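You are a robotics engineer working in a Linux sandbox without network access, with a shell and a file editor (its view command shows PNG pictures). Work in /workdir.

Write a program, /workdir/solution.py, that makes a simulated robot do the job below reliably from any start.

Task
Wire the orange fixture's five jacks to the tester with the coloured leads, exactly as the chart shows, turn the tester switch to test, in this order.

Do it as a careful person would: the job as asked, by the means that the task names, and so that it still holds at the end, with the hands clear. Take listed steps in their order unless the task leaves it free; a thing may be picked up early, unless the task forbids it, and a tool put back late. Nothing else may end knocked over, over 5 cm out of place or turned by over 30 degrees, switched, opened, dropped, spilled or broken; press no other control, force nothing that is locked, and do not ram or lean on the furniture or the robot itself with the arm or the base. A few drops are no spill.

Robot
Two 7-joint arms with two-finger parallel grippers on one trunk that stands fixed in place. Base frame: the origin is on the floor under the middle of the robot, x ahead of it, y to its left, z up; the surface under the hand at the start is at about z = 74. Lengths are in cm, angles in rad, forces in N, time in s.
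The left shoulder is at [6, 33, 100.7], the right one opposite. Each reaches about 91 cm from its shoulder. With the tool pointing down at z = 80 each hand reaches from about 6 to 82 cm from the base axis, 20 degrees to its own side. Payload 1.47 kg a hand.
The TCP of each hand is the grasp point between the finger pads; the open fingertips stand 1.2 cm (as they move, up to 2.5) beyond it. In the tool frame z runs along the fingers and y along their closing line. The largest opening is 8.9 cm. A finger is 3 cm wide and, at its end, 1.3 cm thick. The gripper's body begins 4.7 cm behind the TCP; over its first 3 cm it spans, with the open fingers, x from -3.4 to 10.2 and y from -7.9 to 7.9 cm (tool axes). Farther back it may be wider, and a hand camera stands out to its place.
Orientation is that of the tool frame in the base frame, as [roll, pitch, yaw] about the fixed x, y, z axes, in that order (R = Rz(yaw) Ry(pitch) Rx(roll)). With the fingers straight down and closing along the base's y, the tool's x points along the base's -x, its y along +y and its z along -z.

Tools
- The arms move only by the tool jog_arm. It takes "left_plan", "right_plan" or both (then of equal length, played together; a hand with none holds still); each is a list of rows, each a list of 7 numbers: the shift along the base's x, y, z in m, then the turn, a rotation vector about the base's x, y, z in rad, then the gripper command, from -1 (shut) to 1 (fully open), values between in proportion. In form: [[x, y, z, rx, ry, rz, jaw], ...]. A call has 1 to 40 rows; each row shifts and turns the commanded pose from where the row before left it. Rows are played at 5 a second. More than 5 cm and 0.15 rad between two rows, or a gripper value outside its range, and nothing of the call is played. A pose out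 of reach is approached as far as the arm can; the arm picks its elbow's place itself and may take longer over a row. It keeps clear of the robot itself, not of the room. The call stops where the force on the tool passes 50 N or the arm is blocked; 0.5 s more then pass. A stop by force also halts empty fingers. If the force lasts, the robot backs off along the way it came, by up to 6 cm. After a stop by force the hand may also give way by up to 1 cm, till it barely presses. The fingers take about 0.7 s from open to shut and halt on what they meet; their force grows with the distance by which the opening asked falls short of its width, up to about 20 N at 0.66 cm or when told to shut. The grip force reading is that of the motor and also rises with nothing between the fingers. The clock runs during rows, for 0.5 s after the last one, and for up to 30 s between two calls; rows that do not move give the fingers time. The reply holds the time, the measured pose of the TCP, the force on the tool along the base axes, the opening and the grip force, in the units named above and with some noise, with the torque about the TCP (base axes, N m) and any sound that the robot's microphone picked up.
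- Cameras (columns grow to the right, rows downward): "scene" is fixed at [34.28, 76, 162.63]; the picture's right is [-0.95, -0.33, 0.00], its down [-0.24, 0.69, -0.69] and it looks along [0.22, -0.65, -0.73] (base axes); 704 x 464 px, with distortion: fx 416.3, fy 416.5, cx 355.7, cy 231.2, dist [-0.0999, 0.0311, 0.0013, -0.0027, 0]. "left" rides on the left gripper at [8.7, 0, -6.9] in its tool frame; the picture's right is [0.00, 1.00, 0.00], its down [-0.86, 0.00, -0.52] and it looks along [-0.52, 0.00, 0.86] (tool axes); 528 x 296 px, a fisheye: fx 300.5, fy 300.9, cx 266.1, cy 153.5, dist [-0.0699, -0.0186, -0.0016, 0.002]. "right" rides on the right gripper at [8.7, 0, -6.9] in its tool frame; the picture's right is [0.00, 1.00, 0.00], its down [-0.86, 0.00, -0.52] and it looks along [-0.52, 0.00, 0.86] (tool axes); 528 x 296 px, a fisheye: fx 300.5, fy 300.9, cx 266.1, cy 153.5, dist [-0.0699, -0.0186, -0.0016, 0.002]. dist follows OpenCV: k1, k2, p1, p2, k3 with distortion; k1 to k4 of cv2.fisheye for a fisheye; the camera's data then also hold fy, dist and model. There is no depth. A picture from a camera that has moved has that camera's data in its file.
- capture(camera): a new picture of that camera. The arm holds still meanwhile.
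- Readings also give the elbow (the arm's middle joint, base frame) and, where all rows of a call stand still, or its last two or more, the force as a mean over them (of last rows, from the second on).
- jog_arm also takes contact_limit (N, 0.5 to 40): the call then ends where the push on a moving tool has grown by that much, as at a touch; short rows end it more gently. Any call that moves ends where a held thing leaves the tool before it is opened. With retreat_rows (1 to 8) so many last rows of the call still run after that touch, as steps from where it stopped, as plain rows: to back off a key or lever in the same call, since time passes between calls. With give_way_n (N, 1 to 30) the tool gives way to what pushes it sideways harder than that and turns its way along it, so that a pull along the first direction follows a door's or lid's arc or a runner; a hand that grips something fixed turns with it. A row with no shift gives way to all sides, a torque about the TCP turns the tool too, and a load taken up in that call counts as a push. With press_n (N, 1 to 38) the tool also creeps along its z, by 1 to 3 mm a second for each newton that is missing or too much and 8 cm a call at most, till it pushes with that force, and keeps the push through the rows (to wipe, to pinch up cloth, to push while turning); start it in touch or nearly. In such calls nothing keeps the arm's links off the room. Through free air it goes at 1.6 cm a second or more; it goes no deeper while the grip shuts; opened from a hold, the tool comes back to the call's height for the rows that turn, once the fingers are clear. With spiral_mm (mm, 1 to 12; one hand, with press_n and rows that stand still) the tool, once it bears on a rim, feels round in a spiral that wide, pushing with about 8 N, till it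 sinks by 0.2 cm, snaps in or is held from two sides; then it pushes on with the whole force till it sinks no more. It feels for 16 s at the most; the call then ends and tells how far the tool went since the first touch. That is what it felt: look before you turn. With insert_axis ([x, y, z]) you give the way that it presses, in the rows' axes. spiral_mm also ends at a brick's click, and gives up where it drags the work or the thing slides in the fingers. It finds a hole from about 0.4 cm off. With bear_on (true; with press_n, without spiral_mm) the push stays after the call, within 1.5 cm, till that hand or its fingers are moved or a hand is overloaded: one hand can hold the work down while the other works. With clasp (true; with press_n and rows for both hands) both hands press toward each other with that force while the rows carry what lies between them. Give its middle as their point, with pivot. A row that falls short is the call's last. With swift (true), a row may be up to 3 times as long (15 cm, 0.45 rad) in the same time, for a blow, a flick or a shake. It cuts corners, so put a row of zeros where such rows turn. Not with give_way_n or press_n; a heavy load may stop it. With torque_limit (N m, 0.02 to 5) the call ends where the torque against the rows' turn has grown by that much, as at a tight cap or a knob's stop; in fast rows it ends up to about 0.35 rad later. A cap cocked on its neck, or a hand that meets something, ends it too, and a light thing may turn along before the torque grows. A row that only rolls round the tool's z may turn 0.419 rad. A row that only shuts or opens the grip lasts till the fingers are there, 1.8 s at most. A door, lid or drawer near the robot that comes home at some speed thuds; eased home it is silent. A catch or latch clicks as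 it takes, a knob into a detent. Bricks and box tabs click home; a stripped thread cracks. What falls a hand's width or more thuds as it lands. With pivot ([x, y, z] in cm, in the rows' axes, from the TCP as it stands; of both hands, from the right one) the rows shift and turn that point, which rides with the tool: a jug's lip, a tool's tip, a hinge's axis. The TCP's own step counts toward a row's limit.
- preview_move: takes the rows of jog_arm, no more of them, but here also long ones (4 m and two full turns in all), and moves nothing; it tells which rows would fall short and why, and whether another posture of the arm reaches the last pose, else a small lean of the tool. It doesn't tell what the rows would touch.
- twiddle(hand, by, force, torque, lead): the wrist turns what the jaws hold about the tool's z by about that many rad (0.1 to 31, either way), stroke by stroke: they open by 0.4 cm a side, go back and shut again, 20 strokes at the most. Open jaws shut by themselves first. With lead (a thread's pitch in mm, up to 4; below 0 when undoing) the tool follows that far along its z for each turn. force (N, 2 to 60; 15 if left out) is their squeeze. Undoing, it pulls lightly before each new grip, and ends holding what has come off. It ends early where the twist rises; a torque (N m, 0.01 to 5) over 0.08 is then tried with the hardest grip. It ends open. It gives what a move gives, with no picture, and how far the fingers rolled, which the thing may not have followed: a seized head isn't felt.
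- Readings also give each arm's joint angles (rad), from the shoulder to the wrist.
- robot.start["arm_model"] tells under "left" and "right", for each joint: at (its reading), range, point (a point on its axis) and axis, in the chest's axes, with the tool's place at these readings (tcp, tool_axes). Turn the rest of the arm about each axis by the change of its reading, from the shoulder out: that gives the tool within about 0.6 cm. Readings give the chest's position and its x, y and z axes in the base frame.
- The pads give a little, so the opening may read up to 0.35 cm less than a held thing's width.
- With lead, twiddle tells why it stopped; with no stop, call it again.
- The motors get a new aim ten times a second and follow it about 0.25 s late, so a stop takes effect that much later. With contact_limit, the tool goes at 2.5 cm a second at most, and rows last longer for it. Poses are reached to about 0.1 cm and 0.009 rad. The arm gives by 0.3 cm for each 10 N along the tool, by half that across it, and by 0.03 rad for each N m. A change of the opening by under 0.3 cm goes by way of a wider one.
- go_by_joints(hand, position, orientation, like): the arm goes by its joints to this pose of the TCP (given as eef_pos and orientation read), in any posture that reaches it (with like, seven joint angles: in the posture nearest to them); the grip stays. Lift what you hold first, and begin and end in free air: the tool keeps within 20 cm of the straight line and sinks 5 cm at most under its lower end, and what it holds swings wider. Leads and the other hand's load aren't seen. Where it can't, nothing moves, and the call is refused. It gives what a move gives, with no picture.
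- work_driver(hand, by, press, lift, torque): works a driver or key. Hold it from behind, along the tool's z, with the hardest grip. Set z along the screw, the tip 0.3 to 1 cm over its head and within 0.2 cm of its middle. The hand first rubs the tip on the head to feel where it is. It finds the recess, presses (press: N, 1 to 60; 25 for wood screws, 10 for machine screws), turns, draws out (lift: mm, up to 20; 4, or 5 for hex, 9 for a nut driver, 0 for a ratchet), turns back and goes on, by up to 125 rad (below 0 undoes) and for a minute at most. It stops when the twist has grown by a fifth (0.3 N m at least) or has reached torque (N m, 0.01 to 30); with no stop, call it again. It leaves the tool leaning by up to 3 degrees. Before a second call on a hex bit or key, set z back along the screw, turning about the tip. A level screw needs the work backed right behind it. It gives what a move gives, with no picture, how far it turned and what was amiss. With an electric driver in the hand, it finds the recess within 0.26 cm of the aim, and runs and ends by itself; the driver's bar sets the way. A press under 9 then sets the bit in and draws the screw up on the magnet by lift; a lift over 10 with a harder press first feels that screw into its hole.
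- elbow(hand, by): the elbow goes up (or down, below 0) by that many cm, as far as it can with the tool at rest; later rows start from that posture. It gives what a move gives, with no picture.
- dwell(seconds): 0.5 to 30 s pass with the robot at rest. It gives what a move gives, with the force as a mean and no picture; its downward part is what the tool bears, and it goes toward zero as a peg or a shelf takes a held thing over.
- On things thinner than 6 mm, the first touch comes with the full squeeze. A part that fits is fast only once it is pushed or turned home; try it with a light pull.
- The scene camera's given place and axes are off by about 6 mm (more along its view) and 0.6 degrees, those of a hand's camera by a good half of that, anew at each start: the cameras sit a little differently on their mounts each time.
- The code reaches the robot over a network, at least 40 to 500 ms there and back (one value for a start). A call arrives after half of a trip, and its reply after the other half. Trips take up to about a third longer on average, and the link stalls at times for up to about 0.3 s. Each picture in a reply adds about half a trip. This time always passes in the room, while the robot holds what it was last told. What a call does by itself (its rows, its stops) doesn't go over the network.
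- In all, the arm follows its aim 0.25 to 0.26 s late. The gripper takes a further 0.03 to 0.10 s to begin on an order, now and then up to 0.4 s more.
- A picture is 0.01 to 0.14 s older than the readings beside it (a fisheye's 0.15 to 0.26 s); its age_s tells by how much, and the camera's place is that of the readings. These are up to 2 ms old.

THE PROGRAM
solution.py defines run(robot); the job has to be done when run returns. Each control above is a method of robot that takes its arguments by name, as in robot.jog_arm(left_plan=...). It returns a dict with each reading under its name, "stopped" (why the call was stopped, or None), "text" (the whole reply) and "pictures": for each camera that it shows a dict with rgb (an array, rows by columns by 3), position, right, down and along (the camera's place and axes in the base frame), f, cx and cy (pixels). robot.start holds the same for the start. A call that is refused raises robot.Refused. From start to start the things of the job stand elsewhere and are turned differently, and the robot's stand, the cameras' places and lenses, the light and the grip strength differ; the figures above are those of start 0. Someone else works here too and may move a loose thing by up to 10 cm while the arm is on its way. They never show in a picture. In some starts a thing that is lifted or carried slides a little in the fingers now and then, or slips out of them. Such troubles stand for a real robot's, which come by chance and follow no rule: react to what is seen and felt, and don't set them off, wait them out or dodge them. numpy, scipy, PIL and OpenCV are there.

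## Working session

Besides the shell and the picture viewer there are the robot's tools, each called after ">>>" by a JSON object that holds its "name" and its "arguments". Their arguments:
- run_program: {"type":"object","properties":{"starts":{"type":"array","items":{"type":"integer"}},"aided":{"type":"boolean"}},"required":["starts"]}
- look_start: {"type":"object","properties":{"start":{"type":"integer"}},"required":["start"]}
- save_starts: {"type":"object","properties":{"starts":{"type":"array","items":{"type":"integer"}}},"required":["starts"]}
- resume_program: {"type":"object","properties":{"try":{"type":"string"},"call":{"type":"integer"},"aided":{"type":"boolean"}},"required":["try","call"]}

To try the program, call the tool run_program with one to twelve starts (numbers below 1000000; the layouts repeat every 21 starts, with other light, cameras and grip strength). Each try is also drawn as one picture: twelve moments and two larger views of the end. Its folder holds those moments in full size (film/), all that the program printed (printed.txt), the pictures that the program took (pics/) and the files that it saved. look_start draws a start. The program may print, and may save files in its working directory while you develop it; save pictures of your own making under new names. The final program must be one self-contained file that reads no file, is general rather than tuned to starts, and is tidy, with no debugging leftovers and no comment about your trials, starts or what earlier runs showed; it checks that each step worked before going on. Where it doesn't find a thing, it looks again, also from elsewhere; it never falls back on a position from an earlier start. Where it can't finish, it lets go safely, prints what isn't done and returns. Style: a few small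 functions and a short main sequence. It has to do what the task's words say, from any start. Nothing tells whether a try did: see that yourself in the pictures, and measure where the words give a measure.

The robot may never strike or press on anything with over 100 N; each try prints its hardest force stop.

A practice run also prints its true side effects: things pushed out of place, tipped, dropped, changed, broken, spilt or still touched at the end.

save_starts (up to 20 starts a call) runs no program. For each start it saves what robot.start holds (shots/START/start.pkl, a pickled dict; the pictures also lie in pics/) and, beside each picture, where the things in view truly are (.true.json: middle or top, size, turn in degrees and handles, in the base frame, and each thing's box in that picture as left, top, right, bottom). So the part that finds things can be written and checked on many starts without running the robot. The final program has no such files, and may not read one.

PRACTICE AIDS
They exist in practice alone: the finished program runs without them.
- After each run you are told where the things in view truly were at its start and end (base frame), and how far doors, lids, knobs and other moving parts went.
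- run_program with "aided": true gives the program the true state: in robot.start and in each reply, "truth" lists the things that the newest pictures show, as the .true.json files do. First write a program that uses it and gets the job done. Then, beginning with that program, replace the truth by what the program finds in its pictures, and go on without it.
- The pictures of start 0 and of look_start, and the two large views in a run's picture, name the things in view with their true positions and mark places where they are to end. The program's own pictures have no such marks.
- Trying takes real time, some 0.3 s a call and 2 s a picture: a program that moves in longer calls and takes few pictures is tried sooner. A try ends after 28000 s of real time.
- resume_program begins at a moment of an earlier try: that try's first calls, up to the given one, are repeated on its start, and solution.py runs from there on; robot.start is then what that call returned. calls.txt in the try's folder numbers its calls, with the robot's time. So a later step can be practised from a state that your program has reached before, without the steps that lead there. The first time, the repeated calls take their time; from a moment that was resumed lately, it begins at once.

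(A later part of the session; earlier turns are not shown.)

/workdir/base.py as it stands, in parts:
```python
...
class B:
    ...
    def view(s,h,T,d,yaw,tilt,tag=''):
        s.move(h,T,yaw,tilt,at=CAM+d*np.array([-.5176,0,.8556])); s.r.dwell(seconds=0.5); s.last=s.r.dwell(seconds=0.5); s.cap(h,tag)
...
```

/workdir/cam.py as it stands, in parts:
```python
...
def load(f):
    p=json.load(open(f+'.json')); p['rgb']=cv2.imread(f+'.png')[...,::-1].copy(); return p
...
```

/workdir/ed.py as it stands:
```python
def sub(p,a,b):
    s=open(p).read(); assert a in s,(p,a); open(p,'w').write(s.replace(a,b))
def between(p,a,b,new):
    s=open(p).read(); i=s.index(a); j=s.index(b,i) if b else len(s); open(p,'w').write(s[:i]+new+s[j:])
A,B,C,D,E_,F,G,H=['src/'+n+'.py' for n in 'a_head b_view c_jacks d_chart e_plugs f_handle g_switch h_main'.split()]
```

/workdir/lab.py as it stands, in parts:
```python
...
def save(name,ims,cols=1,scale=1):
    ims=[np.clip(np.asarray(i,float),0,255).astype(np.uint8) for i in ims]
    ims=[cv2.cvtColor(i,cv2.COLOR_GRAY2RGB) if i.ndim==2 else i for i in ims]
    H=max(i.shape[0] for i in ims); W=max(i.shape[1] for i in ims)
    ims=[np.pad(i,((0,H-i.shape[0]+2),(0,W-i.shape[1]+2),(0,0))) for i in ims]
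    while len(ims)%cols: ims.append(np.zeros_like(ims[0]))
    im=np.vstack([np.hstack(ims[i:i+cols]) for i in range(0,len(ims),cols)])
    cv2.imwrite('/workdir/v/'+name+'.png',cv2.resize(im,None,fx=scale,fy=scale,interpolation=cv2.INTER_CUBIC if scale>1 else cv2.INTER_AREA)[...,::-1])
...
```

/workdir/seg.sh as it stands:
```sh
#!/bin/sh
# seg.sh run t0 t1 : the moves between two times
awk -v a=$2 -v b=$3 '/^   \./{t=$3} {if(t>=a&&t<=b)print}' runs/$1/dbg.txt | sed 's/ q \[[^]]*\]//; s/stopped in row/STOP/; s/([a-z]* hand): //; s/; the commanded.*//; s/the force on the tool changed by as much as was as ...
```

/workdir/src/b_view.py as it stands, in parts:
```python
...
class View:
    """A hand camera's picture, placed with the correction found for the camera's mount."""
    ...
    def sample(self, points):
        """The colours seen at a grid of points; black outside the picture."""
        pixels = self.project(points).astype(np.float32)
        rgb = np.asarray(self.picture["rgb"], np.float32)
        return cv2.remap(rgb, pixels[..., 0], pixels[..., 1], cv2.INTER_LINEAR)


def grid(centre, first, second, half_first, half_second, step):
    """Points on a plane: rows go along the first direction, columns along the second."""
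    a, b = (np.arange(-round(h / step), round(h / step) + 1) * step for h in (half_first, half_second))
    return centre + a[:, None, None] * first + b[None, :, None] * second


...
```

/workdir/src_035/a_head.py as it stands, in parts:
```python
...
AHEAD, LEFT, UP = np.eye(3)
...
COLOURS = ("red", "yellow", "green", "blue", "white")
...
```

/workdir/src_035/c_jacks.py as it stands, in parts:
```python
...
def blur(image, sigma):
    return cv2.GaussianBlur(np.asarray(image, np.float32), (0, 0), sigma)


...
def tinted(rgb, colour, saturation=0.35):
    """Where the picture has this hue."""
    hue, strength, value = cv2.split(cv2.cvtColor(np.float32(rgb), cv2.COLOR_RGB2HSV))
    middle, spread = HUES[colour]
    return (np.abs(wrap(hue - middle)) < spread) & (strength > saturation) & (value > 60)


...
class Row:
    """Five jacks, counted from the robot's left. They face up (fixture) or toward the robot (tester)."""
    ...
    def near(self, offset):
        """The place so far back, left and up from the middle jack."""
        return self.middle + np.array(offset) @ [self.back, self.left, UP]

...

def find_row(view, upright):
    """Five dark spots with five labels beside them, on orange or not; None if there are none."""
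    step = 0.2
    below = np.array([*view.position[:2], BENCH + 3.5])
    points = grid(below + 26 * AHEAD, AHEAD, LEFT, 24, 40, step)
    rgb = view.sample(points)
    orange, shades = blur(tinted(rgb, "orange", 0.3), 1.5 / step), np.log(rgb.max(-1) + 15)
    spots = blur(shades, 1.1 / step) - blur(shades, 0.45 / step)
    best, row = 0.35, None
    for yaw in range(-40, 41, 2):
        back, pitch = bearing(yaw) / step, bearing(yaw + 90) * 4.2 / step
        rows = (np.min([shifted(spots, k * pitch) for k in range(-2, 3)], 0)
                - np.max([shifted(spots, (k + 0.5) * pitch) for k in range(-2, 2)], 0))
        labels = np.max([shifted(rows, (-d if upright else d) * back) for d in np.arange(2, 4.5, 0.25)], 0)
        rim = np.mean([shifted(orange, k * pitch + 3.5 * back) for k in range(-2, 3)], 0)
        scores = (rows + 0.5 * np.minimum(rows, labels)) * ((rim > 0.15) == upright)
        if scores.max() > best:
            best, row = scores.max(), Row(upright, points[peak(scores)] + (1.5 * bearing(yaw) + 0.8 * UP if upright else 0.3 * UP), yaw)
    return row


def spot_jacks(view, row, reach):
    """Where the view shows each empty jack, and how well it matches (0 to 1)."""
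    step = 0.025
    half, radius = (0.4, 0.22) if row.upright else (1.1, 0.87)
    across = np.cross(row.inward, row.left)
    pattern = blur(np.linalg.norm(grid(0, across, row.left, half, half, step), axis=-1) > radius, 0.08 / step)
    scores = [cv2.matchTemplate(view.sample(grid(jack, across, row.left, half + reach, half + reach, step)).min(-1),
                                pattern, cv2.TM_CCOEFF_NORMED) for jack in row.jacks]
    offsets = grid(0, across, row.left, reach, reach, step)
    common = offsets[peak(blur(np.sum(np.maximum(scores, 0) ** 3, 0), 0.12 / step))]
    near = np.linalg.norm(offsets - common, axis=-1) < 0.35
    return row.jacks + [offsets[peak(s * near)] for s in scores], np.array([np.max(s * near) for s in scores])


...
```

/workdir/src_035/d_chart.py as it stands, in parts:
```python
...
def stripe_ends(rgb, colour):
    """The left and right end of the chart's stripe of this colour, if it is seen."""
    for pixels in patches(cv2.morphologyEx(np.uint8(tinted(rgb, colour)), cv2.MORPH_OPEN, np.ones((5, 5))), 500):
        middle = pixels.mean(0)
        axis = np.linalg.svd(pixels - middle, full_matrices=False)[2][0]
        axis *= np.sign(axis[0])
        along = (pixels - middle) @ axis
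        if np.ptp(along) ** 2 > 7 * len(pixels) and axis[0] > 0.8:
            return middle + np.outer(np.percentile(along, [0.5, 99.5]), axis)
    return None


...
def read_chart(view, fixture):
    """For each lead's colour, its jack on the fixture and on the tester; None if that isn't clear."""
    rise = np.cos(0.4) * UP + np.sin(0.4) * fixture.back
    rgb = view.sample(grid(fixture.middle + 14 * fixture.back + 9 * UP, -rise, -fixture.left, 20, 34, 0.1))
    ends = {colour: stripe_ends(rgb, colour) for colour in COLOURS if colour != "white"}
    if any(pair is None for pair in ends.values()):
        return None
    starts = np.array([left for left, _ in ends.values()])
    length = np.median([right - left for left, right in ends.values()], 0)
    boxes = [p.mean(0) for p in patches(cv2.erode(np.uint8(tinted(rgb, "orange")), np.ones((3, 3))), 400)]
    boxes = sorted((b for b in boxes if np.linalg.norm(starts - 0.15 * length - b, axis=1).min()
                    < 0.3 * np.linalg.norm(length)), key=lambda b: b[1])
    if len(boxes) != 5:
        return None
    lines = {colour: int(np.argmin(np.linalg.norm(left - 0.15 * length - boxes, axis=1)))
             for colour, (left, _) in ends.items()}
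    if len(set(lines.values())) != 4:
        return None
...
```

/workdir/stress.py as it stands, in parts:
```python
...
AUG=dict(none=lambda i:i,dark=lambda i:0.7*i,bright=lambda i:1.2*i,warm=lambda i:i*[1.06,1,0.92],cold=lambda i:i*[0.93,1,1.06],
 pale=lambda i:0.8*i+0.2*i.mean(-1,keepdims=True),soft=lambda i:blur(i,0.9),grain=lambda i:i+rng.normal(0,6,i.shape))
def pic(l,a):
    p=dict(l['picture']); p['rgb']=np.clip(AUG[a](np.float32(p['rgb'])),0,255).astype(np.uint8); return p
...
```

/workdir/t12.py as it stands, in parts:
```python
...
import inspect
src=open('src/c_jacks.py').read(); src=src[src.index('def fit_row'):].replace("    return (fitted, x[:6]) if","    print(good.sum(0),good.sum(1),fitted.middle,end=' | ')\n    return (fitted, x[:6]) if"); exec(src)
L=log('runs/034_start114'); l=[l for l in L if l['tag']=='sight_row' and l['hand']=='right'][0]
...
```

>>> {"name": "run_program", "arguments": {"starts": [129,130,131,132,133,134,135,136,137,139,144,146]}}

```text
start 129: the program ran to its end; ended at 652 s after 389 calls; force stops 0; side effects: none; picture: runs/038_start129/film.png
truly, at the start (base frame, cm): red test lead middle [52.6, 5.8, 74.2]; red plug middle [52.6, 31.7, 74.6], turned -177.0 degrees; red plug middle [52.6, -20.1, 74.6], turned -2.0 degrees; yellow test lead middle [46.6, 14.3, 74.2]; yellow plug middle [47.6, 40.2, 74.6], turned 178.0 degrees; yellow plug middle [45.5, -11.5, 74.6], turned -12.0 degrees; green test lead middle [60.0, 10.1, 74.2]; green plug middle [60.3, 36.0, 74.6], turned -1.0 degrees; green plug middle [60.7, -15.8, 74.6], turned -172.0 degrees; blue test lead middle [49.6, 6.4, 74.2]; blue plug middle [49.8, 32.3, 74.6], turned -1.0 degrees; blue plug middle [49.4, -19.5, 74.6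], turned -1.0 degrees; white test lead middle [57.7, 3.0, 74.2]; white plug middle [55.9, 28.9, 74.6], turned 4.0 degrees; white plug middle [59.5, -22.8, 74.6], turned 5.0 degrees; tester switch middle [72.8, -7.0, 83.7], turned to 0.0 degrees (shut 0.0, open 90.0)
truly, at the end (base frame, cm): red test lead middle [61.8, 11.0, 78.8]; red plug middle [67.1, 29.4, 79.4], turned 155.0 degrees; red plug middle [66.4, -2.8, 77.8], turned 89.0 degrees; yellow test lead middle [61.4, 7.1, 78.3]; yellow plug middle [67.1, 25.2, 79.4], turned -32.0 degrees; yellow plug middle [66.4, -11.2, 77.8], turned 87.0 degrees; green test lead middle [63.5, 6.7, 79.5]; green plug middle [67.1, 21.0, 79.4], turned 156.0 degrees; green plug middle [66.4, 1.4, 77.8], turned -88.0 degrees; blue test lead middle [60.8, 0.1, 78.9]; blue plug middle [67.1, 16.8, 79.4], turned -32.0 degrees; blue plug middle [66.4, -15.4, 77.8], turned 98.0 degrees; white test lead middle [62.9, 0.3, 78.5]; white plug middle [67.1, 12.6, 79.4], turned 51.0 degrees; white plug middle [66.4, -7.0, 77.8], turned 123.0 degrees; tester switch middle [72.8, -7.0, 83.7], turned to 90.0 degrees (shut 0.0, open 90.0)
truly, parts that move: tester switch turns from 0 (shut) to 90 (open) degrees: 0 at the start, 0 to 90 on the way, 90 at the end
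The leads are wired as the chart shows, and the switch is at TEST.

start 130: the program ran to its end; ended at 759 s after 433 calls; force stops 0; side effects: none; picture: runs/038_start130/film.png
truly, at the start (base frame, cm): red test lead middle [54.1, 6.0, 74.3]; red plug middle [49.5, 31.5, 74.6], turned -170.0 degrees; red plug middle [59.3, -19.3, 74.6], turned 6.0 degrees; yellow test lead middle [40.6, -1.3, 74.3]; yellow plug middle [38.2, 24.4, 74.6], turned -177.0 degrees; yellow plug middle [41.4, -26.9, 74.6], turned -8.0 degrees; green test lead middle [57.1, -1.1, 74.2]; green plug middle [55.5, 24.7, 74.6], turned 3.0 degrees; green plug middle [58.6, -27.0, 74.6], turned -175.0 degrees; blue test lead middle [40.8, -0.7, 74.2]; blue plug middle [42.8, 24.7, 74.6], turned -11.0 degrees; blue plug middle [38.1, -25.7, 74.6], turned -176.0 degrees; white test lead middle [50.7, -6.1, 74.4]; white plug middle [56.7, 18.9, 74.8], turned 173.0 degrees; white plug middle [48.1, -31.8, 74.6], turned -4.0 degrees; tester switch middle [67.8, -17.0, 83.7], turned to 0.0 degrees (shut 0.0, open 90.0)
truly, at the end (base frame, cm): red test lead middle [57.6, 3.2, 79.6]; red plug middle [62.1, 19.4, 79.4], turned -159.0 degrees; red plug middle [61.4, -12.8, 77.8], turned 88.0 degrees; yellow test lead middle [55.8, -3.5, 80.6]; yellow plug middle [62.1, 15.2, 79.4], turned -30.0 degrees; yellow plug middle [61.4, -21.2, 77.8], turned 93.0 degrees; green test lead middle [56.8, -1.3, 79.9]; green plug middle [62.1, 11.0, 79.4], turned 62.0 degrees; green plug middle [61.4, -8.6, 77.8], turned 90.0 degrees; blue test lead middle [54.7, -9.8, 79.7]; blue plug middle [62.1, 6.8, 79.4], turned -29.0 degrees; blue plug middle [61.4, -25.4, 77.8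], turned 93.0 degrees; white test lead middle [53.4, -6.7, 78.2]; white plug middle [62.1, 2.6, 79.4], turned -87.0 degrees; white plug middle [61.4, -17.0, 77.8], turned 128.0 degrees; tester switch middle [67.8, -17.0, 83.7], turned to 90.0 degrees (shut 0.0, open 90.0)
truly, parts that move: tester switch turns from 0 (shut) to 90 (open) degrees: 0 at the start, 0 to 90 on the way, 90 at the end
The leads are wired as the chart shows, and the switch is at TEST.

start 131: the program ran to its end; ended at 795 s after 427 calls; force stops 0; side effects: none; picture: runs/038_start131/film.png
truly, at the start (base frame, cm): red test lead middle [52.6, 5.8, 74.2]; red plug middle [52.6, 31.7, 74.6], turned -177.0 degrees; red plug middle [52.6, -20.1, 74.6], turned -2.0 degrees; yellow test lead middle [44.0, 12.7, 74.2]; yellow plug middle [45.3, 38.6, 74.6], turned 178.0 degrees; yellow plug middle [42.8, -13.1, 74.6], turned -12.0 degrees; green test lead middle [61.8, 13.9, 74.2]; green plug middle [60.9, 39.8, 74.6], turned 3.0 degrees; green plug middle [63.7, -12.0, 74.6], turned 4.0 degrees; blue test lead middle [47.9, 4.0, 74.2]; blue plug middle [48.1, 29.9, 74.6], turned -1.0 degrees; blue plug middle [47.7, -21.9, 74.6], turned -1.0 degrees; white test lead middle [58.3, 3.5, 74.2]; white plug middle [56.6, 29.3, 74.6], turned 3.0 degrees; white plug middle [60.0, -22.4, 74.6], turned 4.0 degrees; tester switch middle [72.8, -7.0, 83.7], turned to 0.0 degrees (shut 0.0, open 90.0)
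truly, at the end (base frame, cm): red test lead middle [60.8, 11.1, 80.2]; red plug middle [67.1, 29.4, 79.4], turned -162.0 degrees; red plug middle [66.4, -2.8, 77.8], turned 91.0 degrees; yellow test lead middle [61.2, 6.5, 79.6]; yellow plug middle [67.1, 25.2, 79.4], turned -29.0 degrees; yellow plug middle [66.4, -11.2, 77.8], turned 97.0 degrees; green test lead middle [61.2, 9.1, 78.5]; green plug middle [67.1, 21.0, 79.4], turned -5.0 degrees; green plug middle [66.4, 1.4, 77.8], turned 91.0 degrees; blue test lead middle [61.0, 0.0, 79.1]; blue plug middle [67.1, 16.8, 79.4], turned -27.0 degrees; blue plug middle [66.4, -15.4, 77.8], turned 154.0 degrees; white test lead middle [64.7, 3.0, 80.0]; white plug middle [67.1, 12.6, 79.4], turned 18.0 degrees; white plug middle [66.4, -7.0, 77.8], turned 133.0 degrees; tester switch middle [72.8, -7.0, 83.7], turned to 90.0 degrees (shut 0.0, open 90.0)
truly, parts that move: tester switch turns from 0 (shut) to 90 (open) degrees: 0 at the start, 0 to 90 on the way, 90 at the end
The leads are wired as the chart shows, and the switch is at TEST.

start 132: the program ran to its end; ended at 742 s after 392 calls; force stops 0; side effects: none; picture: runs/038_start132/film.png
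truly, at the start (base frame, cm): red test lead middle [52.3, 5.5, 74.2]; red plug middle [52.3, 31.4, 74.6], turned -177.0 degrees; red plug middle [52.3, -20.4, 74.6], turned -1.0 degrees; yellow test lead middle [49.7, 19.0, 74.2]; yellow plug middle [48.6, 44.9, 74.6], turned -177.0 degrees; yellow plug middle [50.7, -6.9, 74.6], turned -1.0 degrees; green test lead middle [61.0, 9.2, 74.2]; green plug middle [60.1, 35.1, 74.6], turned 2.0 degrees; green plug middle [61.9, -16.7, 74.6], turned -178.0 degrees; blue test lead middle [47.8, 10.7, 74.2]; blue plug middle [46.7, 36.6, 74.6], turned 2.0 degrees; blue plug middle [48.9, -15.2, 74.6], turned 2.0 degrees; white test lead middle [57.2, 13.5, 74.2]; white plug middle [56.9, 39.4, 74.6], turned 0.0 degrees; white plug middle [57.6, -12.3, 74.6], turned 1.0 degrees; tester switch middle [72.8, -7.0, 83.7], turned to 0.0 degrees (shut 0.0, open 90.0)
truly, at the end (base frame, cm): red test lead middle [61.1, 11.8, 79.3]; red plug middle [67.1, 29.4, 79.4], turned 131.0 degrees; red plug middle [66.4, -2.8, 77.8], turned 89.0 degrees; yellow test lead middle [60.5, 7.0, 78.1]; yellow plug middle [67.1, 25.2, 79.4], turned -45.0 degrees; yellow plug middle [66.4, -11.2, 77.8], turned 94.0 degrees; green test lead middle [63.6, 7.8, 79.5]; green plug middle [67.1, 21.0, 79.4], turned 120.0 degrees; green plug middle [66.4, 1.4, 77.8], turned 88.0 degrees; blue test lead middle [60.2, -0.1, 79.5]; blue plug middle [67.1, 16.8, 79.4], turned -28.0 degrees; blue plug middle [66.4, -15.4, 77.8], turned 93.0 degrees; white test lead middle [59.9, 3.5, 78.9]; white plug middle [67.1, 12.6, 79.4], turned -27.0 degrees; white plug middle [66.4, -7.0, 77.8], turned 100.0 degrees; tester switch middle [72.8, -7.0, 83.7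], turned to 90.0 degrees (shut 0.0, open 90.0)
truly, parts that move: tester switch turns from 0 (shut) to 90 (open) degrees: 0 at the start, 0 to 90 on the way, 90 at the end
The leads are wired as the chart shows, and the switch is at TEST.

start 133: the program ran to its end; ended at 798 s after 435 calls; force stops 0; side effects: none; picture: runs/038_start133/film.png
truly, at the start (base frame, cm): red test lead middle [47.5, 18.0, 74.2]; red plug middle [47.6, 43.9, 74.6], turned -178.0 degrees; red plug middle [47.4, -7.9, 74.6], turned -7.0 degrees; yellow test lead middle [44.2, 26.9, 74.2]; yellow plug middle [47.4, 52.6, 74.6], turned 172.0 degrees; yellow plug middle [43.0, 1.1, 74.6], turned 2.0 degrees; green test lead middle [56.2, 22.7, 74.2]; green plug middle [54.4, 48.5, 74.6], turned 4.0 degrees; green plug middle [58.1, -3.2, 74.6], turned -176.0 degrees; blue test lead middle [39.8, 13.3, 74.2]; blue plug middle [38.1, 39.1, 74.6], turned 4.0 degrees; blue plug middle [41.7, -12.6, 74.6], turned 4.0 degrees; white test lead middle [51.1, 17.5, 74.2]; white plug middle [51.1, 43.4, 74.6], turned -1.0 degrees; white plug middle [51.0, -8.4, 74.6], turned 0.0 degrees; tester switch middle [67.8, 3.0, 83.7], turned to 0.0 degrees (shut 0.0, open 90.0)
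truly, at the end (base frame, cm): red test lead middle [55.5, 21.7, 79.7]; red plug middle [62.1, 39.4, 79.4], turned -177.0 degrees; red plug middle [61.4, 7.2, 77.8], turned 90.0 degrees; yellow test lead middle [56.0, 16.6, 79.5]; yellow plug middle [62.1, 35.2, 79.4], turned -52.0 degrees; yellow plug middle [61.4, -1.2, 77.8], turned 91.0 degrees; green test lead middle [57.8, 19.9, 80.3]; green plug middle [62.1, 31.0, 79.4], turned -74.0 degrees; green plug middle [61.4, 11.4, 77.8], turned 90.0 degrees; blue test lead middle [55.7, 9.9, 79.4]; blue plug middle [62.1, 26.8, 79.4], turned -35.0 degrees; blue plug middle [61.4, -5.4, 77.8], turned 95.0 degrees; white test lead middle [55.9, 13.2, 78.8]; white plug middle [62.1, 22.6, 79.4], turned -6.0 degrees; white plug middle [61.4, 3.0, 77.8], turned -104.0 degrees; tester switch middle [67.8, 3.0, 83.7], turned to 90.0 degrees (shut 0.0, open 90.0)
truly, parts that move: tester switch turns from 0 (shut) to 90 (open) degrees: 0 at the start, 0 to 90 on the way, 90 at the end
Trying again, as the white plug did not snap into its jack.
The leads are wired as the chart shows, and the switch is at TEST.

start 134: the program ran to its end; ended at 807 s after 471 calls; force stops 0; side effects: none; picture: runs/038_start134/film.png
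truly, at the start (base frame, cm): red test lead middle [53.0, 6.1, 74.2]; red plug middle [53.2, 32.0, 74.6], turned -177.0 degrees; red plug middle [52.9, -19.8, 74.6], turned -2.0 degrees; yellow test lead middle [44.9, 10.6, 74.2]; yellow plug middle [46.2, 36.5, 74.6], turned 178.0 degrees; yellow plug middle [43.7, -15.2, 74.6], turned -12.0 degrees; green test lead middle [61.8, 14.3, 74.2]; green plug middle [60.5, 40.2, 74.6], turned 3.0 degrees; green plug middle [63.2, -11.6, 74.6], turned -177.0 degrees; blue test lead middle [48.5, 12.5, 74.2]; blue plug middle [49.8, 38.4, 74.6], turned -3.0 degrees; blue plug middle [47.2, -13.4, 74.6], turned -4.0 degrees; white test lead middle [59.2, 6.7, 74.2]; white plug middle [56.3, 32.5, 74.6], turned 5.0 degrees; white plug middle [62.2, -19.0, 74.6], turned 6.0 degrees; tester switch middle [72.8, -7.0, 83.7], turned to 0.0 degrees (shut 0.0, open 90.0)
truly, at the end (base frame, cm): red test lead middle [61.2, 11.7, 79.9]; red plug middle [67.1, 29.4, 79.4], turned 153.0 degrees; red plug middle [66.4, -2.8, 77.8], turned 89.0 degrees; yellow test lead middle [61.1, 6.5, 79.2]; yellow plug middle [67.1, 25.2, 79.4], turned -48.0 degrees; yellow plug middle [66.4, -11.2, 77.8], turned 110.0 degrees; green test lead middle [63.2, 11.4, 80.0]; green plug middle [67.1, 21.0, 79.4], turned -4.0 degrees; green plug middle [66.4, 1.4, 77.8], turned 96.0 degrees; blue test lead middle [60.0, 0.0, 78.3]; blue plug middle [67.1, 16.8, 79.4], turned -28.0 degrees; blue plug middle [66.4, -15.4, 77.8], turned 144.0 degrees; white test lead middle [60.6, 3.5, 78.5]; white plug middle [67.1, 12.6, 79.4], turned -34.0 degrees; white plug middle [66.4, -7.0, 77.8], turned 96.0 degrees; tester switch middle [72.8, -7.0,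 83.7], turned to 90.0 degrees (shut 0.0, open 90.0)
truly, parts that move: tester switch turns from 0 (shut) to 90 (open) degrees: 0 at the start, 0 to 90 on the way, 90 at the end
The leads are wired as the chart shows, and the switch is at TEST.

start 135: the program ran to its end; ended at 720 s after 417 calls; force stops 0; side effects: none; picture: runs/038_start135/film.png
truly, at the start (base frame, cm): red test lead middle [47.6, 15.8, 74.2]; red plug middle [47.6, 41.7, 74.6], turned -177.0 degrees; red plug middle [47.6, -10.1, 74.6], turned -2.0 degrees; yellow test lead middle [40.5, 16.4, 74.2]; yellow plug middle [40.6, 42.3, 74.6], turned -180.0 degrees; yellow plug middle [40.3, -9.5, 74.6], turned -10.0 degrees; green test lead middle [57.6, 19.7, 74.2]; green plug middle [55.5, 45.4, 74.6], turned -173.0 degrees; green plug middle [60.1, -6.1, 74.6], turned 4.0 degrees; blue test lead middle [43.5, 18.6, 74.2]; blue plug middle [43.8, 44.5, 74.6], turned -1.0 degrees; blue plug middle [43.2, -7.3, 74.6], turned -1.0 degrees; white test lead middle [51.1, 18.2, 74.2]; white plug middle [51.1, 44.1, 74.6], turned -1.0 degrees; white plug middle [51.1, -7.7, 74.6], turned 0.0 degrees; tester switch middle [67.8, 3.0, 83.7], turned to 0.0 degrees (shut 0.0, open 90.0)
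truly, at the end (base frame, cm): red test lead middle [55.1, 23.5, 79.5]; red plug middle [62.1, 39.4, 79.4], turned -117.0 degrees; red plug middle [61.4, 7.2, 77.8], turned -88.0 degrees; yellow test lead middle [56.0, 16.6, 79.9]; yellow plug middle [62.1, 35.2, 79.4], turned -26.0 degrees; yellow plug middle [61.4, -1.2, 77.8], turned -92.0 degrees; green test lead middle [56.6, 19.5, 79.9]; green plug middle [62.1, 31.0, 79.4], turned 20.0 degrees; green plug middle [61.4, 11.4, 77.8], turned -91.0 degrees; blue test lead middle [54.9, 11.1, 77.6]; blue plug middle [62.1, 26.8, 79.4], turned -27.0 degrees; blue plug middle [61.4, -5.4, 77.8], turned 95.0 degrees; white test lead middle [57.4, 14.9, 79.1]; white plug middle [62.1, 22.6, 79.4], turned -24.0 degrees; white plug middle [61.4, 3.0, 77.8], turned 94.0 degrees; tester switch middle [67.8, 3.0, 83.7], turned to 90.0 degrees (shut 0.0, open 90.0)
truly, parts that move: tester switch turns from 0 (shut) to 90 (open) degrees: 0 at the start, 0 to 90 on the way, 90 at the end
The leads are wired as the chart shows, and the switch is at TEST.

start 136: the program ran to its end; ended at 854 s after 482 calls; force stops 0; side effects: none; picture: runs/038_start136/film.png
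truly, at the start (base frame, cm): red test lead middle [52.6, 5.8, 74.2]; red plug middle [52.6, 31.7, 74.6], turned -177.0 degrees; red plug middle [52.6, -20.1, 74.6], turned -2.0 degrees; yellow test lead middle [45.4, 15.7, 74.2]; yellow plug middle [44.9, 41.6, 74.6], turned -178.0 degrees; yellow plug middle [45.9, -10.2, 74.6], turned -8.0 degrees; green test lead middle [59.7, 10.8, 74.2]; green plug middle [58.9, 36.6, 74.6], turned 1.0 degrees; green plug middle [60.6, -15.1, 74.6], turned -178.0 degrees; blue test lead middle [48.9, 4.6, 74.2]; blue plug middle [49.1, 30.5, 74.6], turned -1.0 degrees; blue plug middle [48.7, -21.3, 74.6], turned -1.0 degrees; white test lead middle [55.8, 6.1, 74.2]; white plug middle [56.0, 32.0, 74.6], turned -2.0 degrees; white plug middle [55.6, -19.8, 74.6], turned -1.0 degrees; tester switch middle [72.8, -7.0, 83.7], turned to 0.0 degrees (shut 0.0, open 90.0)
truly, at the end (base frame, cm): red test lead middle [62.7, 11.6, 78.8]; red plug middle [67.1, 29.4, 79.4], turned -119.0 degrees; red plug middle [66.4, -2.8, 77.8], turned -83.0 degrees; yellow test lead middle [61.4, 6.7, 79.0]; yellow plug middle [67.1, 25.2, 79.4], turned -12.0 degrees; yellow plug middle [66.4, -11.2, 77.8], turned -92.0 degrees; green test lead middle [64.6, 9.4, 81.1]; green plug middle [67.1, 21.0, 79.4], turned 41.0 degrees; green plug middle [66.4, 1.4, 77.8], turned 78.0 degrees; blue test lead middle [60.9, 0.5, 79.4]; blue plug middle [67.1, 16.8, 79.4], turned -28.0 degrees; blue plug middle [66.4, -15.4, 77.8], turned 96.0 degrees; white test lead middle [61.6, 4.3, 78.2]; white plug middle [67.1, 12.6, 79.4], turned -24.0 degrees; white plug middle [66.4, -7.0, 77.8], turned 92.0 degrees; tester switch middle [72.8, -7.0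, 83.7], turned to 90.0 degrees (shut 0.0, open 90.0)
truly, parts that move: tester switch turns from 0 (shut) to 90 (open) degrees: 0 at the start, 0 to 90 on the way, 90 at the end
Trying again, as the red plug did not snap into its jack.
The leads are wired as the chart shows, and the switch is at TEST.

start 137: the program ran to its end; ended at 858 s after 435 calls; force stops 0; side effects: none; picture: runs/038_start137/film.png
truly, at the start (base frame, cm): red test lead middle [60.4, 15.7, 74.2]; red plug middle [56.5, 41.2, 74.6], turned -170.0 degrees; red plug middle [64.1, -9.9, 74.6], turned -170.0 degrees; yellow test lead middle [44.7, 5.0, 74.2]; yellow plug middle [45.2, 30.9, 74.6], turned 180.0 degrees; yellow plug middle [44.2, -20.9, 74.6], turned -10.0 degrees; green test lead middle [60.5, 6.2, 74.3]; green plug middle [59.4, 32.0, 74.6], turned 2.0 degrees; green plug middle [62.3, -19.6, 74.6], turned -177.0 degrees; blue test lead middle [49.4, 10.0, 74.2]; blue plug middle [50.6, 35.9, 74.6], turned -3.0 degrees; blue plug middle [48.2, -15.9, 74.6], turned -3.0 degrees; white test lead middle [57.0, 4.8, 74.2]; white plug middle [56.1, 30.7, 74.6], turned 1.0 degrees; white plug middle [57.9, -21.1, 74.6], turned 2.0 degrees; tester switch middle [72.8, -7.0, 83.7], turned to 0.0 degrees (shut 0.0, open 90.0)
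truly, at the end (base frame, cm): red test lead middle [61.3, 13.0, 79.0]; red plug middle [67.1, 29.4, 79.4], turned 153.0 degrees; red plug middle [66.4, -2.8, 77.8], turned -87.0 degrees; yellow test lead middle [59.6, 6.2, 80.1]; yellow plug middle [67.1, 25.2, 79.4], turned -30.0 degrees; yellow plug middle [66.4, -11.1, 77.8], turned 96.0 degrees; green test lead middle [61.2, 8.7, 79.4]; green plug middle [67.1, 21.0, 79.4], turned 42.0 degrees; green plug middle [66.4, 1.4, 77.8], turned -90.0 degrees; blue test lead middle [58.9, 0.9, 77.8]; blue plug middle [67.1, 16.8, 79.4], turned -36.0 degrees; blue plug middle [66.4, -15.4, 77.8], turned 113.0 degrees; white test lead middle [60.9, 3.3, 78.9]; white plug middle [67.1, 12.6, 79.4], turned -25.0 degrees; white plug middle [66.4, -7.0, 77.8], turned 93.0 degrees; tester switch middle [72.8, -7.0, 83.7], turned to 90.0 degrees (shut 0.0, open 90.0)
truly, parts that move: tester switch turns from 0 (shut) to 90 (open) degrees: 0 at the start, 0 to 90 on the way, 90 at the end
The leads are wired as the chart shows, and the switch is at TEST.

start 139: the program ran to its end; ended at 692 s after 413 calls; force stops 0; side effects: none; picture: runs/038_start139/film.png
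truly, at the start (base frame, cm): red test lead middle [59.9, 17.5, 74.2]; red plug middle [54.1, 42.6, 74.6], turned 13.0 degrees; red plug middle [65.8, -7.6, 74.6], turned -166.0 degrees; yellow test lead middle [47.1, 14.7, 74.2]; yellow plug middle [43.9, 39.5, 74.6], turned -175.0 degrees; yellow plug middle [50.5, -10.1, 74.6], turned 1.0 degrees; green test lead middle [59.0, 7.3, 74.4]; green plug middle [60.6, 32.9, 74.6], turned 173.0 degrees; green plug middle [60.3, -18.5, 74.6], turned -2.0 degrees; blue test lead middle [46.3, 3.2, 74.3]; blue plug middle [48.6, 28.4, 74.6], turned -171.0 degrees; blue plug middle [44.5, -22.4, 74.6], turned -6.0 degrees; white test lead middle [55.0, 9.8, 74.2]; white plug middle [54.3, 35.7, 74.6], turned 1.0 degrees; white plug middle [55.7, -16.1, 74.6], turned 1.0 degrees; tester switch middle [72.8, -7.0, 83.7], turned to 0.0 degrees (shut 0.0, open 90.0)
truly, at the end (base frame, cm): red test lead middle [61.1, 13.9, 77.8]; red plug middle [67.1, 29.4, 79.4], turned -28.0 degrees; red plug middle [66.4, -2.7, 77.8], turned 147.0 degrees; yellow test lead middle [59.3, 7.1, 80.6]; yellow plug middle [67.1, 25.2, 79.4], turned -50.0 degrees; yellow plug middle [66.4, -11.1, 77.8], turned 90.0 degrees; green test lead middle [60.7, 9.8, 79.4]; green plug middle [67.1, 21.0, 79.4], turned -29.0 degrees; green plug middle [66.4, 1.4, 77.8], turned 91.0 degrees; blue test lead middle [60.2, -0.4, 80.3]; blue plug middle [67.1, 16.8, 79.4], turned -26.0 degrees; blue plug middle [66.4, -15.4, 77.8], turned 91.0 degrees; white test lead middle [60.7, 3.2, 78.9]; white plug middle [67.1, 12.6, 79.4], turned -22.0 degrees; white plug middle [66.4, -7.0, 77.8], turned 92.0 degrees; tester switch middle [72.8, -7.0, 83.7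], turned to 90.0 degrees (shut 0.0, open 90.0)
truly, parts that move: tester switch turns from 0 (shut) to 90 (open) degrees: 0 at the start, 0 to 90 on the way, 90 at the end
The leads are wired as the chart shows, and the switch is at TEST.

start 144: the program ran to its end; ended at 884 s after 424 calls; force stops 0; side effects: none; picture: runs/038_start144/film.png
truly, at the start (base frame, cm): red test lead middle [57.2, 13.4, 74.3]; red plug middle [60.6, 39.0, 74.6], turned 171.0 degrees; red plug middle [52.0, -11.8, 74.6], turned -9.0 degrees; yellow test lead middle [49.4, 16.0, 74.3]; yellow plug middle [51.5, 41.7, 74.6], turned -4.0 degrees; yellow plug middle [44.1, -9.1, 74.6], turned 170.0 degrees; green test lead middle [60.3, 6.9, 74.7]; green plug middle [63.4, 32.3, 77.3], turned 2.0 degrees; green plug middle [59.5, -18.9, 74.6], turned 180.0 degrees; blue test lead middle [47.3, 12.8, 74.2]; blue plug middle [47.4, 38.3, 74.6], turned -3.0 degrees; blue plug middle [47.2, -12.7, 74.6], turned -180.0 degrees; white test lead middle [55.5, 7.1, 74.2]; white plug middle [54.2, 32.8, 74.6], turned 1.0 degrees; white plug middle [56.7, -18.6, 74.6], turned 1.0 degrees; tester switch middle [72.8, -7.0, 83.7], turned to 0.0 degrees (shut 0.0, open 90.0)
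truly, at the end (base frame, cm): red test lead middle [62.5, 13.3, 79.0]; red plug middle [67.1, 29.4, 79.4], turned -27.0 degrees; red plug middle [66.4, -2.8, 77.8], turned 91.0 degrees; yellow test lead middle [61.8, 6.8, 78.5]; yellow plug middle [67.1, 25.2, 79.4], turned -27.0 degrees; yellow plug middle [66.4, -11.2, 77.8], turned -92.0 degrees; green test lead middle [61.9, 8.4, 79.8]; green plug middle [67.1, 21.0, 79.4], turned 60.0 degrees; green plug middle [66.4, 1.4, 77.8], turned -90.0 degrees; blue test lead middle [61.1, -0.1, 79.6]; blue plug middle [67.1, 16.8, 79.4], turned -30.0 degrees; blue plug middle [66.4, -15.4, 77.8], turned 130.0 degrees; white test lead middle [61.0, 2.4, 77.6]; white plug middle [67.1, 12.6, 79.4], turned -29.0 degrees; white plug middle [66.4, -7.0, 77.8], turned 93.0 degrees; tester switch middle [72.8, -7.0, 83.7], turned to 90.0 degrees (shut 0.0, open 90.0)
truly, parts that move: tester switch turns from 0 (shut) to 90 (open) degrees: 0 at the start, 0 to 90 on the way, 90 at the end
Trying again, as the left hand was stopped in row 2 (left hand): the held thing left the tool.
The leads are wired as the chart shows, and the switch is at TEST.

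start 146: the program ran to its end; ended at 1029 s after 551 calls; force stops 0; side effects: none; picture: runs/038_start146/film.png
truly, at the start (base frame, cm): red test lead middle [50.9, 8.9, 74.3]; red plug middle [51.6, 34.5, 74.6], turned 2.0 degrees; red plug middle [51.7, -16.8, 74.6], turned 178.0 degrees; yellow test lead middle [44.9, 11.4, 74.2]; yellow plug middle [44.2, 37.3, 74.6], turned -178.0 degrees; yellow plug middle [45.7, -14.5, 74.6], turned -10.0 degrees; green test lead middle [60.5, 2.8, 74.2]; green plug middle [60.4, 28.7, 74.6], turned 0.0 degrees; green plug middle [60.6, -23.1, 74.6], turned -179.0 degrees; blue test lead middle [54.0, 16.3, 74.4]; blue plug middle [55.6, 41.4, 74.6], turned 12.0 degrees; blue plug middle [50.7, -8.6, 74.6], turned -172.0 degrees; white test lead middle [50.3, 8.4, 74.6]; white plug middle [46.1, 33.6, 74.6], turned 14.0 degrees; white plug middle [55.4, -16.6, 74.6], turned -168.0 degrees; tester switch middle [72.8, -7.0, 83.7], turned to 0.0 degrees (shut 0.0, open 90.0)
truly, at the end (base frame, cm): red test lead middle [61.5, 12.1, 80.2]; red plug middle [67.1, 29.4, 79.4], turned 158.0 degrees; red plug middle [66.4, -2.8, 77.8], turned -89.0 degrees; yellow test lead middle [60.2, 7.1, 79.6]; yellow plug middle [67.1, 25.2, 79.4], turned -30.0 degrees; yellow plug middle [66.4, -11.2, 77.8], turned 100.0 degrees; green test lead middle [61.7, 7.3, 77.3]; green plug middle [67.1, 21.1, 79.4], turned -162.0 degrees; green plug middle [66.4, 1.4, 77.8], turned 87.0 degrees; blue test lead middle [59.5, 2.0, 77.5]; blue plug middle [67.1, 16.9, 79.4], turned -75.0 degrees; blue plug middle [66.3, -15.4, 77.8], turned 92.0 degrees; white test lead middle [59.9, 4.3, 79.9]; white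 plug middle [67.1, 12.6, 79.4], turned 160.0 degrees; white plug middle [66.4, -7.0, 77.8], turned -88.0 degrees; tester switch middle [72.8, -7.0, 83.7], turned to 90.0 degrees (shut 0.0, open 90.0)
truly, parts that move: tester switch turns from 0 (shut) to 90 (open) degrees: 0 at the start, 0 to 90 on the way, 90 at the end
The leads are wired as the chart shows, and the switch is at TEST.
```

```bash
cd /workdir; for r in 144; do t=$(grep "TROUBLE" runs/038_start$r/dbg.txt | head -1 | cut -d' ' -f1); ./seg.sh 038_start$r $(python3 -c "print($t-22)") $(python3 -c "print($t+45)") 170 | grep -v "#" | grep -v "w 8.8"; done; for r in 133 136; do echo == $r; t=$(grep "TROUBLE" runs/038_start$r/dbg.txt | head -1 | cut -d' ' -f1); ./seg.sh 038_start$r $(python3 -c "print($t-65)") $(python3 -c "print($t-5)") 170 | grep -v "#" | grep -v "w 8.8" | sed -n '/PLUG_IN/,$p'; done; cat v/s1.txt v/s2.txt
```

```text
563.0 SHIFT fixture green@[47.5, 35.5],106 crowd 0.51
563.0 free_place -> [54.84 35.13 74.6 ]
569.5 pinch green at 1.6
   . l 575.1 [47.   37.09 85.77] y106 t-0 F [ 0.7  0.1 -0.6] w 1.86 
   . l 578.7 [46.98 36.95 79.05] y106 t-0 F [-0.2  0.2 -0.2] w 1.88 
   . l 581.0 [47.01 36.87 77.07] y106 t-0 F [ 0.2 -0.4  1. ] w 1.88 STOP 5 contact
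   . l 582.5 [47.02 36.97 77.2 ] y106 t-0 F [0.7 0.4 3.9] w 1.07 
   . l 584.0 [46.97 36.94 79.  ] y106 t-0 F [ 0.1 -0.3 -0.6] w 0.0 STOP 2 the held thing left the tool
584.0 TROUBLE shift the left hand was STOP 2 the held thing left the tool
584.0 TROUBLE next_step the left hand was STOP 2 the held thing left the tool
   . l 585.8 [47.03 37.01 89.42] y106 t-0 F [ 0.1  0.  -0.5] w 0.0 
   . l 587.6 [ 46.98  37.05 101.56] y106 t-0 F [ 1.2 -0.2 -0.2] w 0.0 
   . l 589.7 [ 53.13  29.15 102.01] y90 t31 F [-0.3  0.2  0. ] w 0.0 
589.7 check_jacks fixture white:0.10 blue:0.10 green:None yellow:None red:None
594.4 find_plugs -> green@[47.4, 35.6],106
604.5 SHIFT fixture green@[47.5, 35.5],105 crowd 0.53
604.5 free_place -> [54.84 35.13 74.6 ]
610.9 pinch green at -1.6
   . l 616.3 [47.88 33.93 85.83] y106 t-0 F [-0.7  0.5  0.2] w 1.89 
   . l 620.0 [47.87 33.8  78.99] y106 t-0 F [0.3 0.9 0. ] w 1.89 
   . l 622.0 [47.95 33.95 76.89] y106 t-0 F [-1.3  0.7  2.4] w 1.84 
   . l 623.5 [48.   33.96 76.9 ] y106 t0 F [1.1 0.4 1.7] w 1.17 
   . l 625.1 [47.91 33.94 80.95] y106 t-0 F [-0.1  0.1 -0.2] w 1.17 
   . l 628.8 [54.96 33.39 80.83] y90 t-0 F [-0.3 -0.1 -0.4] w 1.17 
== 133
400.7 PLUG_IN fixture white@[42.5, 43.2],99 crowd 0.00
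   . l 402.2 [42.78 41.63 85.82] y99 t45 F [-0.1  0.  -0.2] w 2.03 
   . l 405.6 [42.64 41.61 79.25] y100 t45 F [ 0.3 -0.4 -0.3] w 2.03 
   . l 407.4 [42.82 41.61 76.9 ] y99 t45 F [0.4 0.  0.5] w 2.03 
   . l 408.7 [42.77 41.6  76.9 ] y99 t45 F [-0.1  0.1 -0.1] w 1.24 
   . l 409.5 [42.88 41.64 79.49] y99 t45 F [-0.6  0.  -0.3] w 1.24 
   . l 410.9 [43.36 38.63 86.35] y99 t45 F [ 0.  -0.5 -0.2] w 1.24 
   . l 414.6 [60.27 24.07 86.62] y142 t-45 F [ 0.1  0.4 -0.3] w 1.18 
   . l 416.1 [60.24 23.99 84.55] y142 t-45 F [0.1 0.6 0.2] w 1.18 
   . l 417.6 [60.17 24.03 83.06] y142 t-45 F [ 0.6  0.7 -0.1] w 1.18 
   . l 427.0 [59.65 23.69 81.09] y141 t-47 F [-0.7  0.6  1. ] w 1.18 STOP 5 it sank and bears again, or is held from two sides
   . l 432.7 [59.5  23.49 80.48] y140 t-52 F [-0.3  0.1  2.1] w 1.18 STOP 5 it sank and bears again, or is held from two sides
   . l 436.3 [59.57 23.4  80.4 ] y140 t-53 F [0.4 0.7 1.6] w 1.18 STOP 15 contact
   > pushed from 1.81: depth 1.86 askew -0.44 side -1.04 tilt -53 
   . l 437.4 [59.42 23.38 85.45] y140 t-52 F [-0.5  0.  -0.4] w 1.18 
== 136
712.5 PLUG_IN fixture red@[51.1, 34.8],86 crowd 0.00
   . l 714.1 [51.04 33.41 85.95] y87 t45 F [-0.1 -0.3  0.8] w 1.96 
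   . l 717.4 [50.98 33.28 79.21] y87 t45 F [-0.3  0.4 -0.2] w 1.96 
   . l 719.0 [50.91 33.39 76.84] y87 t45 F [-0.1 -0.8 -0.1] w 1.96 
   . l 720.2 [50.94 33.41 76.84] y87 t45 F [ 1.2 -0.5  0.5] w 1.2 
   . l 721.0 [50.82 33.4  79.28] y87 t45 F [-1.1 -0.3 -0.2] w 1.2 
   . l 722.2 [50.7  30.37 86.29] y87 t45 F [-0.5 -0.1 -1.5] w 1.2 
   . l 725.9 [65.41 30.82 86.6 ] y142 t-45 F [-0.2 -0.2 -0.2] w 1.2 
   . l 727.2 [65.27 30.89 84.62] y142 t-45 F [-0.1  0.9  0.1] w 1.2 
   . l 728.6 [65.3  30.76 83.05] y142 t-45 F [ 0.7 -0.1 -0.9] w 1.2 
   . l 738.3 [64.85 30.65 81.07] y141 t-46 F [-0.3  0.2  1.5] w 1.23 STOP 5 it sank and bears again, or is held from two sides
   . l 744.8 [64.56 30.59 80.22] y140 t-52 F [-0.2 -0.2  2.7] w 1.23 STOP 5 it sank and bears again, or is held from two sides
   . l 748.4 [64.61 30.65 80.17] y139 t-52 F [0.1 1.1 2.6] w 1.23 STOP 15 contact
   > pushed from 2.11: depth 2.15 askew -0.13 side -0.63 tilt -52 
   . l 749.4 [64.63 30.67 85.17] y140 t-52 F [-0.3 -0.5 -0.9] w 1.23 
('chart', 'dark') 1 86l-
('chart', 'grain') 3 59l- 105l- 113l-
('gap', 'cold') 1 86lw-
('gap', 'dark') 1 113lg-
('gap', 'warm') 3 66lg- 72lb- 105lg-
('row', 'bright') 4 59l- 72l- 86l- 99l-
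18 runs
12 runs
```

```bash
cd /workdir; cat > t15.py <<'E'
from lab import *
P=pickle.load(open('v/pack.pkl','rb')); ims=[]
for run,d in P.items():
    row=[Row(*r) for r in d['rows'] if r[0]][0]; l=d['left']['sight']; o=[]
    for g in (1,1.1,1.2):
        p=dict(l['picture']); p['rgb']=np.clip(np.float32(p['rgb'])*g,0,255).astype(np.uint8); v=View(p)
        rgb=v.sample(grid(row.near((3.8,0,-2.4)),row.back,row.left,0.6,11,0.2)); hsv=cv2.cvtColor(rgb,cv2.COLOR_RGB2HSV).reshape(-1,3)
        r=find_row(v,True)
        o.append('%s %s'%(np.median(hsv,0),'-' if r is None else '%.1f'%np.linalg.norm(r.middle-row.middle)))
    if '-' in ''.join(o): print(run,*o,sep=' | '); ims+=[l['picture']['rgb'],p['rgb']]
save('a',ims[:4],2)
E
timeout 500 python3 t15.py
```

```text
021_start59 | [ 14.25   0.51 253.25] 0.4 | [ 16.69   0.47 255.  ] 0.4 | [ 20.26   0.43 255.  ] -
022_start64 | [ 14.57   0.59 253.41] 0.4 | [ 16.73   0.56 255.  ] 0.4 | [ 19.46   0.52 255.  ] -
022_start68 | [ 19.71   0.55 252.66] 0.1 | [ 23.23   0.51 255.  ] - | [ 27.79   0.47 255.  ] -
022_start72 | [ 14.76   0.56 253.47] 0.5 | [ 17.24   0.53 255.  ] 0.3 | [ 20.65   0.48 255.  ] -
026_start86 | [201.62   0.16 231.11] 0.9 | [180.     0.09 246.31] 0.9 | [180.     0.03 255.  ] -
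026_start99 | [ 17.31   0.54 253.09] 0.0 | [ 19.86   0.5  255.  ] 0.0 | [ 23.82   0.46 255.  ] -
034_start108 | [ 14.76   0.37 250.44] 0.7 | [ 16.27   0.34 255.  ] 0.7 | [ 19.37   0.28 255.  ] -
```

View /workdir/v/a.png

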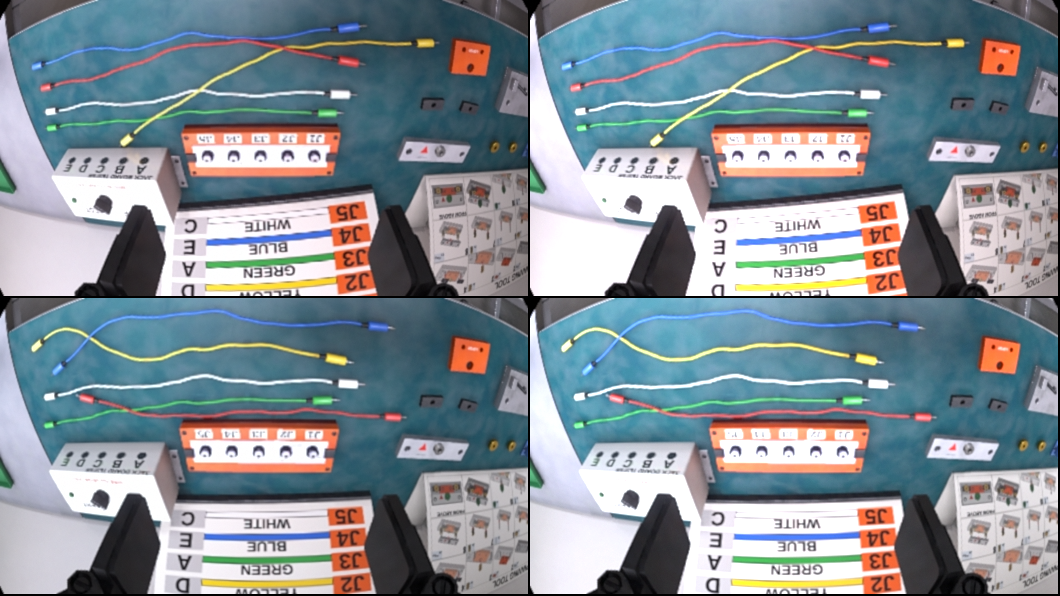

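```bash
cd /workdir; cat > t15.py <<'E'
from lab import *
import inspect
src=open('src/c_jacks.py').read(); src=src[src.index('def find_row'):src.index('def spot_jacks')].replace('best, row = 0.35, None','best, row = 0.0, None; ALL=[]').replace('        if scores.max() > best','        ALL.append(scores)\n        if scores.max() > best').replace('    return row','    return row,best,np.max(ALL,0),points')
exec(src)
P=pickle.load(open('v/pack.pkl','rb')); O={}
for run,d in P.items():
  for h in('left','right'):
    row=[Row(*r) for r in d['rows'] if r[0]==(h=='left')][0]; l=d[h]['sight']; o=[]
    for g in (1,1.2):
        p=dict(l['picture']); p['rgb']=np.clip(np.float32(p['rgb'])*g,0,255).astype(np.uint8); v=View(p)
        r,b,A,pts=find_row(v,h=='left'); far=np.linalg.norm((pts-row.middle)[...,:2],axis=-1)>7
        o+=[b,A[far].max(),np.linalg.norm(r.middle-row.middle)]
    O.setdefault(h,[]).append(o)
for h in O:
    o=np.array(O[h]); print(h); print(o[np.argsort(o[:,0])][:6]); print(o.min(0),o.max(0))
E
timeout 550 python3 t15.py
```

```text
left
[[0.39 0.09 0.12 0.28 0.08 0.12]
 [0.41 0.06 0.05 0.3  0.04 0.05]
 [0.41 0.06 0.44 0.3  0.05 0.44]
 [0.43 0.08 0.94 0.34 0.06 0.94]
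 [0.43 0.08 0.66 0.32 0.06 0.67]
 [0.45 0.08 0.52 0.34 0.07 0.26]]
[0.39 0.03 0.05 0.28 0.03 0.05] [0.66 0.12 1.62 0.63 0.12 1.62]
right
[[0.44 0.2  0.6  0.45 0.21 0.69]
 [0.47 0.19 0.3  0.49 0.21 0.3 ]
 [0.48 0.23 0.74 0.49 0.24 0.74]
 [0.49 0.21 0.88 0.5  0.25 0.88]
 [0.49 0.29 0.4  0.5  0.31 4.21]
 [0.5  0.18 0.46 0.51 0.19 0.46]]
[0.44 0.12 0.12 0.45 0.09 0.12] [0.66 0.32 0.88 0.68 0.33 4.21]
```

```bash
cd /workdir; python3 - <<'E'
from ed import *
sub(C,"best, row = 0.35, None","best, row = 0.2 if upright else 0.3, None")
E
for d in runs/02[1267]* runs/03[458]*; do [ -f $d/dbg.txt ] && echo $(grep -c "# .* look_at_chart" $d/dbg.txt) $(grep -c "# .* measure_row" $d/dbg.txt) $(grep -c "# .* sight_row" $d/dbg.txt) $(grep -c "# .* look_at_switch" $d/dbg.txt); done | sort | uniq -c
cat > t16.py <<'E'
from lab import *
import sys,collections
exec(open('stress.py').read().split('what=')[0])
src=open('src/d_chart.py').read()
import re
k=[0]
src=re.sub(r'return None',lambda m:(k.__setitem__(0,k[0]+1),'return why(%d)'%k[0])[1],src)
WHY=[]
def why(k): WHY.append(k)
exec(src)
AUG['darkgrain']=lambda i:0.7*i+rng.normal(0,4,i.shape)
for a in ('none','dark','bright','grain','darkgrain','soft','warm','cold','pale'):
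    bad=[]
    for run,d in P.items():
        row=[Row(*r) for r in d['rows'] if r[0]][0]; l=d['left']['chart'][0]; WHY.clear()
        c=read_chart(View(pic(l,a),l['mount']),row)
        if c!=chart: bad.append((run[9:],WHY[-1] if c is None else 'WRONG'))
    print(a,bad)
E
timeout 550 python3 t16.py
```

```text
      1 0 0 5 0
      3 1 10 2 0
     44 1 10 2 2
      1 1 10 4 0
     23 1 10 4 2
none []
dark [('86', 3)]
bright []
grain [('46', 3), ('59', 3), ('70', 3), ('92', 3), ('96', 3), ('107', 3), ('110', 3)]
darkgrain [('54', 3), ('59', 3), ('64', 3), ('70', 3), ('86', 3), ('89', 3), ('95', 3), ('104', 3), ('96', 3), ('105', 3), ('106', 3), ('107', 3), ('109', 3), ('110', 3), ('111', 3), ('113', 3)]
soft []
warm [('68', 3)]
cold []
pale []
```

```bash
cd /workdir; python3 - <<'E'
from ed import *
sub(D,'''    ends = {colour: stripe_ends(rgb, colour) for colour in COLOURS if colour != "white"}
''','''    smooth = blur(rgb, 1.5)
    ends = {colour: stripe_ends(smooth, colour) for colour in COLOURS if colour != "white"}
''')
sub(D,'tinted(rgb, "orange")','tinted(smooth, "orange")')
E
timeout 550 python3 t16.py; python3 - <<'E'
from lab import *
exec(open('stress.py').read().split('what=')[0])
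ims=[]
for run,a in (('026_start86','dark'),('022_start68','warm'),('021_start59','grain')):
    d=P[run]; fixture=[Row(*r) for r in d['rows'] if r[0]][0]; l=d['left']['chart'][0]; view=View(pic(l,a),l['mount'])
    rise = np.cos(0.4) * UP + np.sin(0.4) * fixture.back
    rgb = view.sample(grid(fixture.middle + 14 * fixture.back + 9 * UP, -rise, -fixture.left, 20, 34, 0.1))[50:350,100:500]
    ims+=[rgb,255*tinted(blur(rgb,1.5),'orange')]
save('a',ims,2)
E
```

```text
none []
dark []
bright []
grain []
darkgrain []
soft []
warm [('68', 3), ('78', 3), ('112', 3)]
cold []
pale []
```

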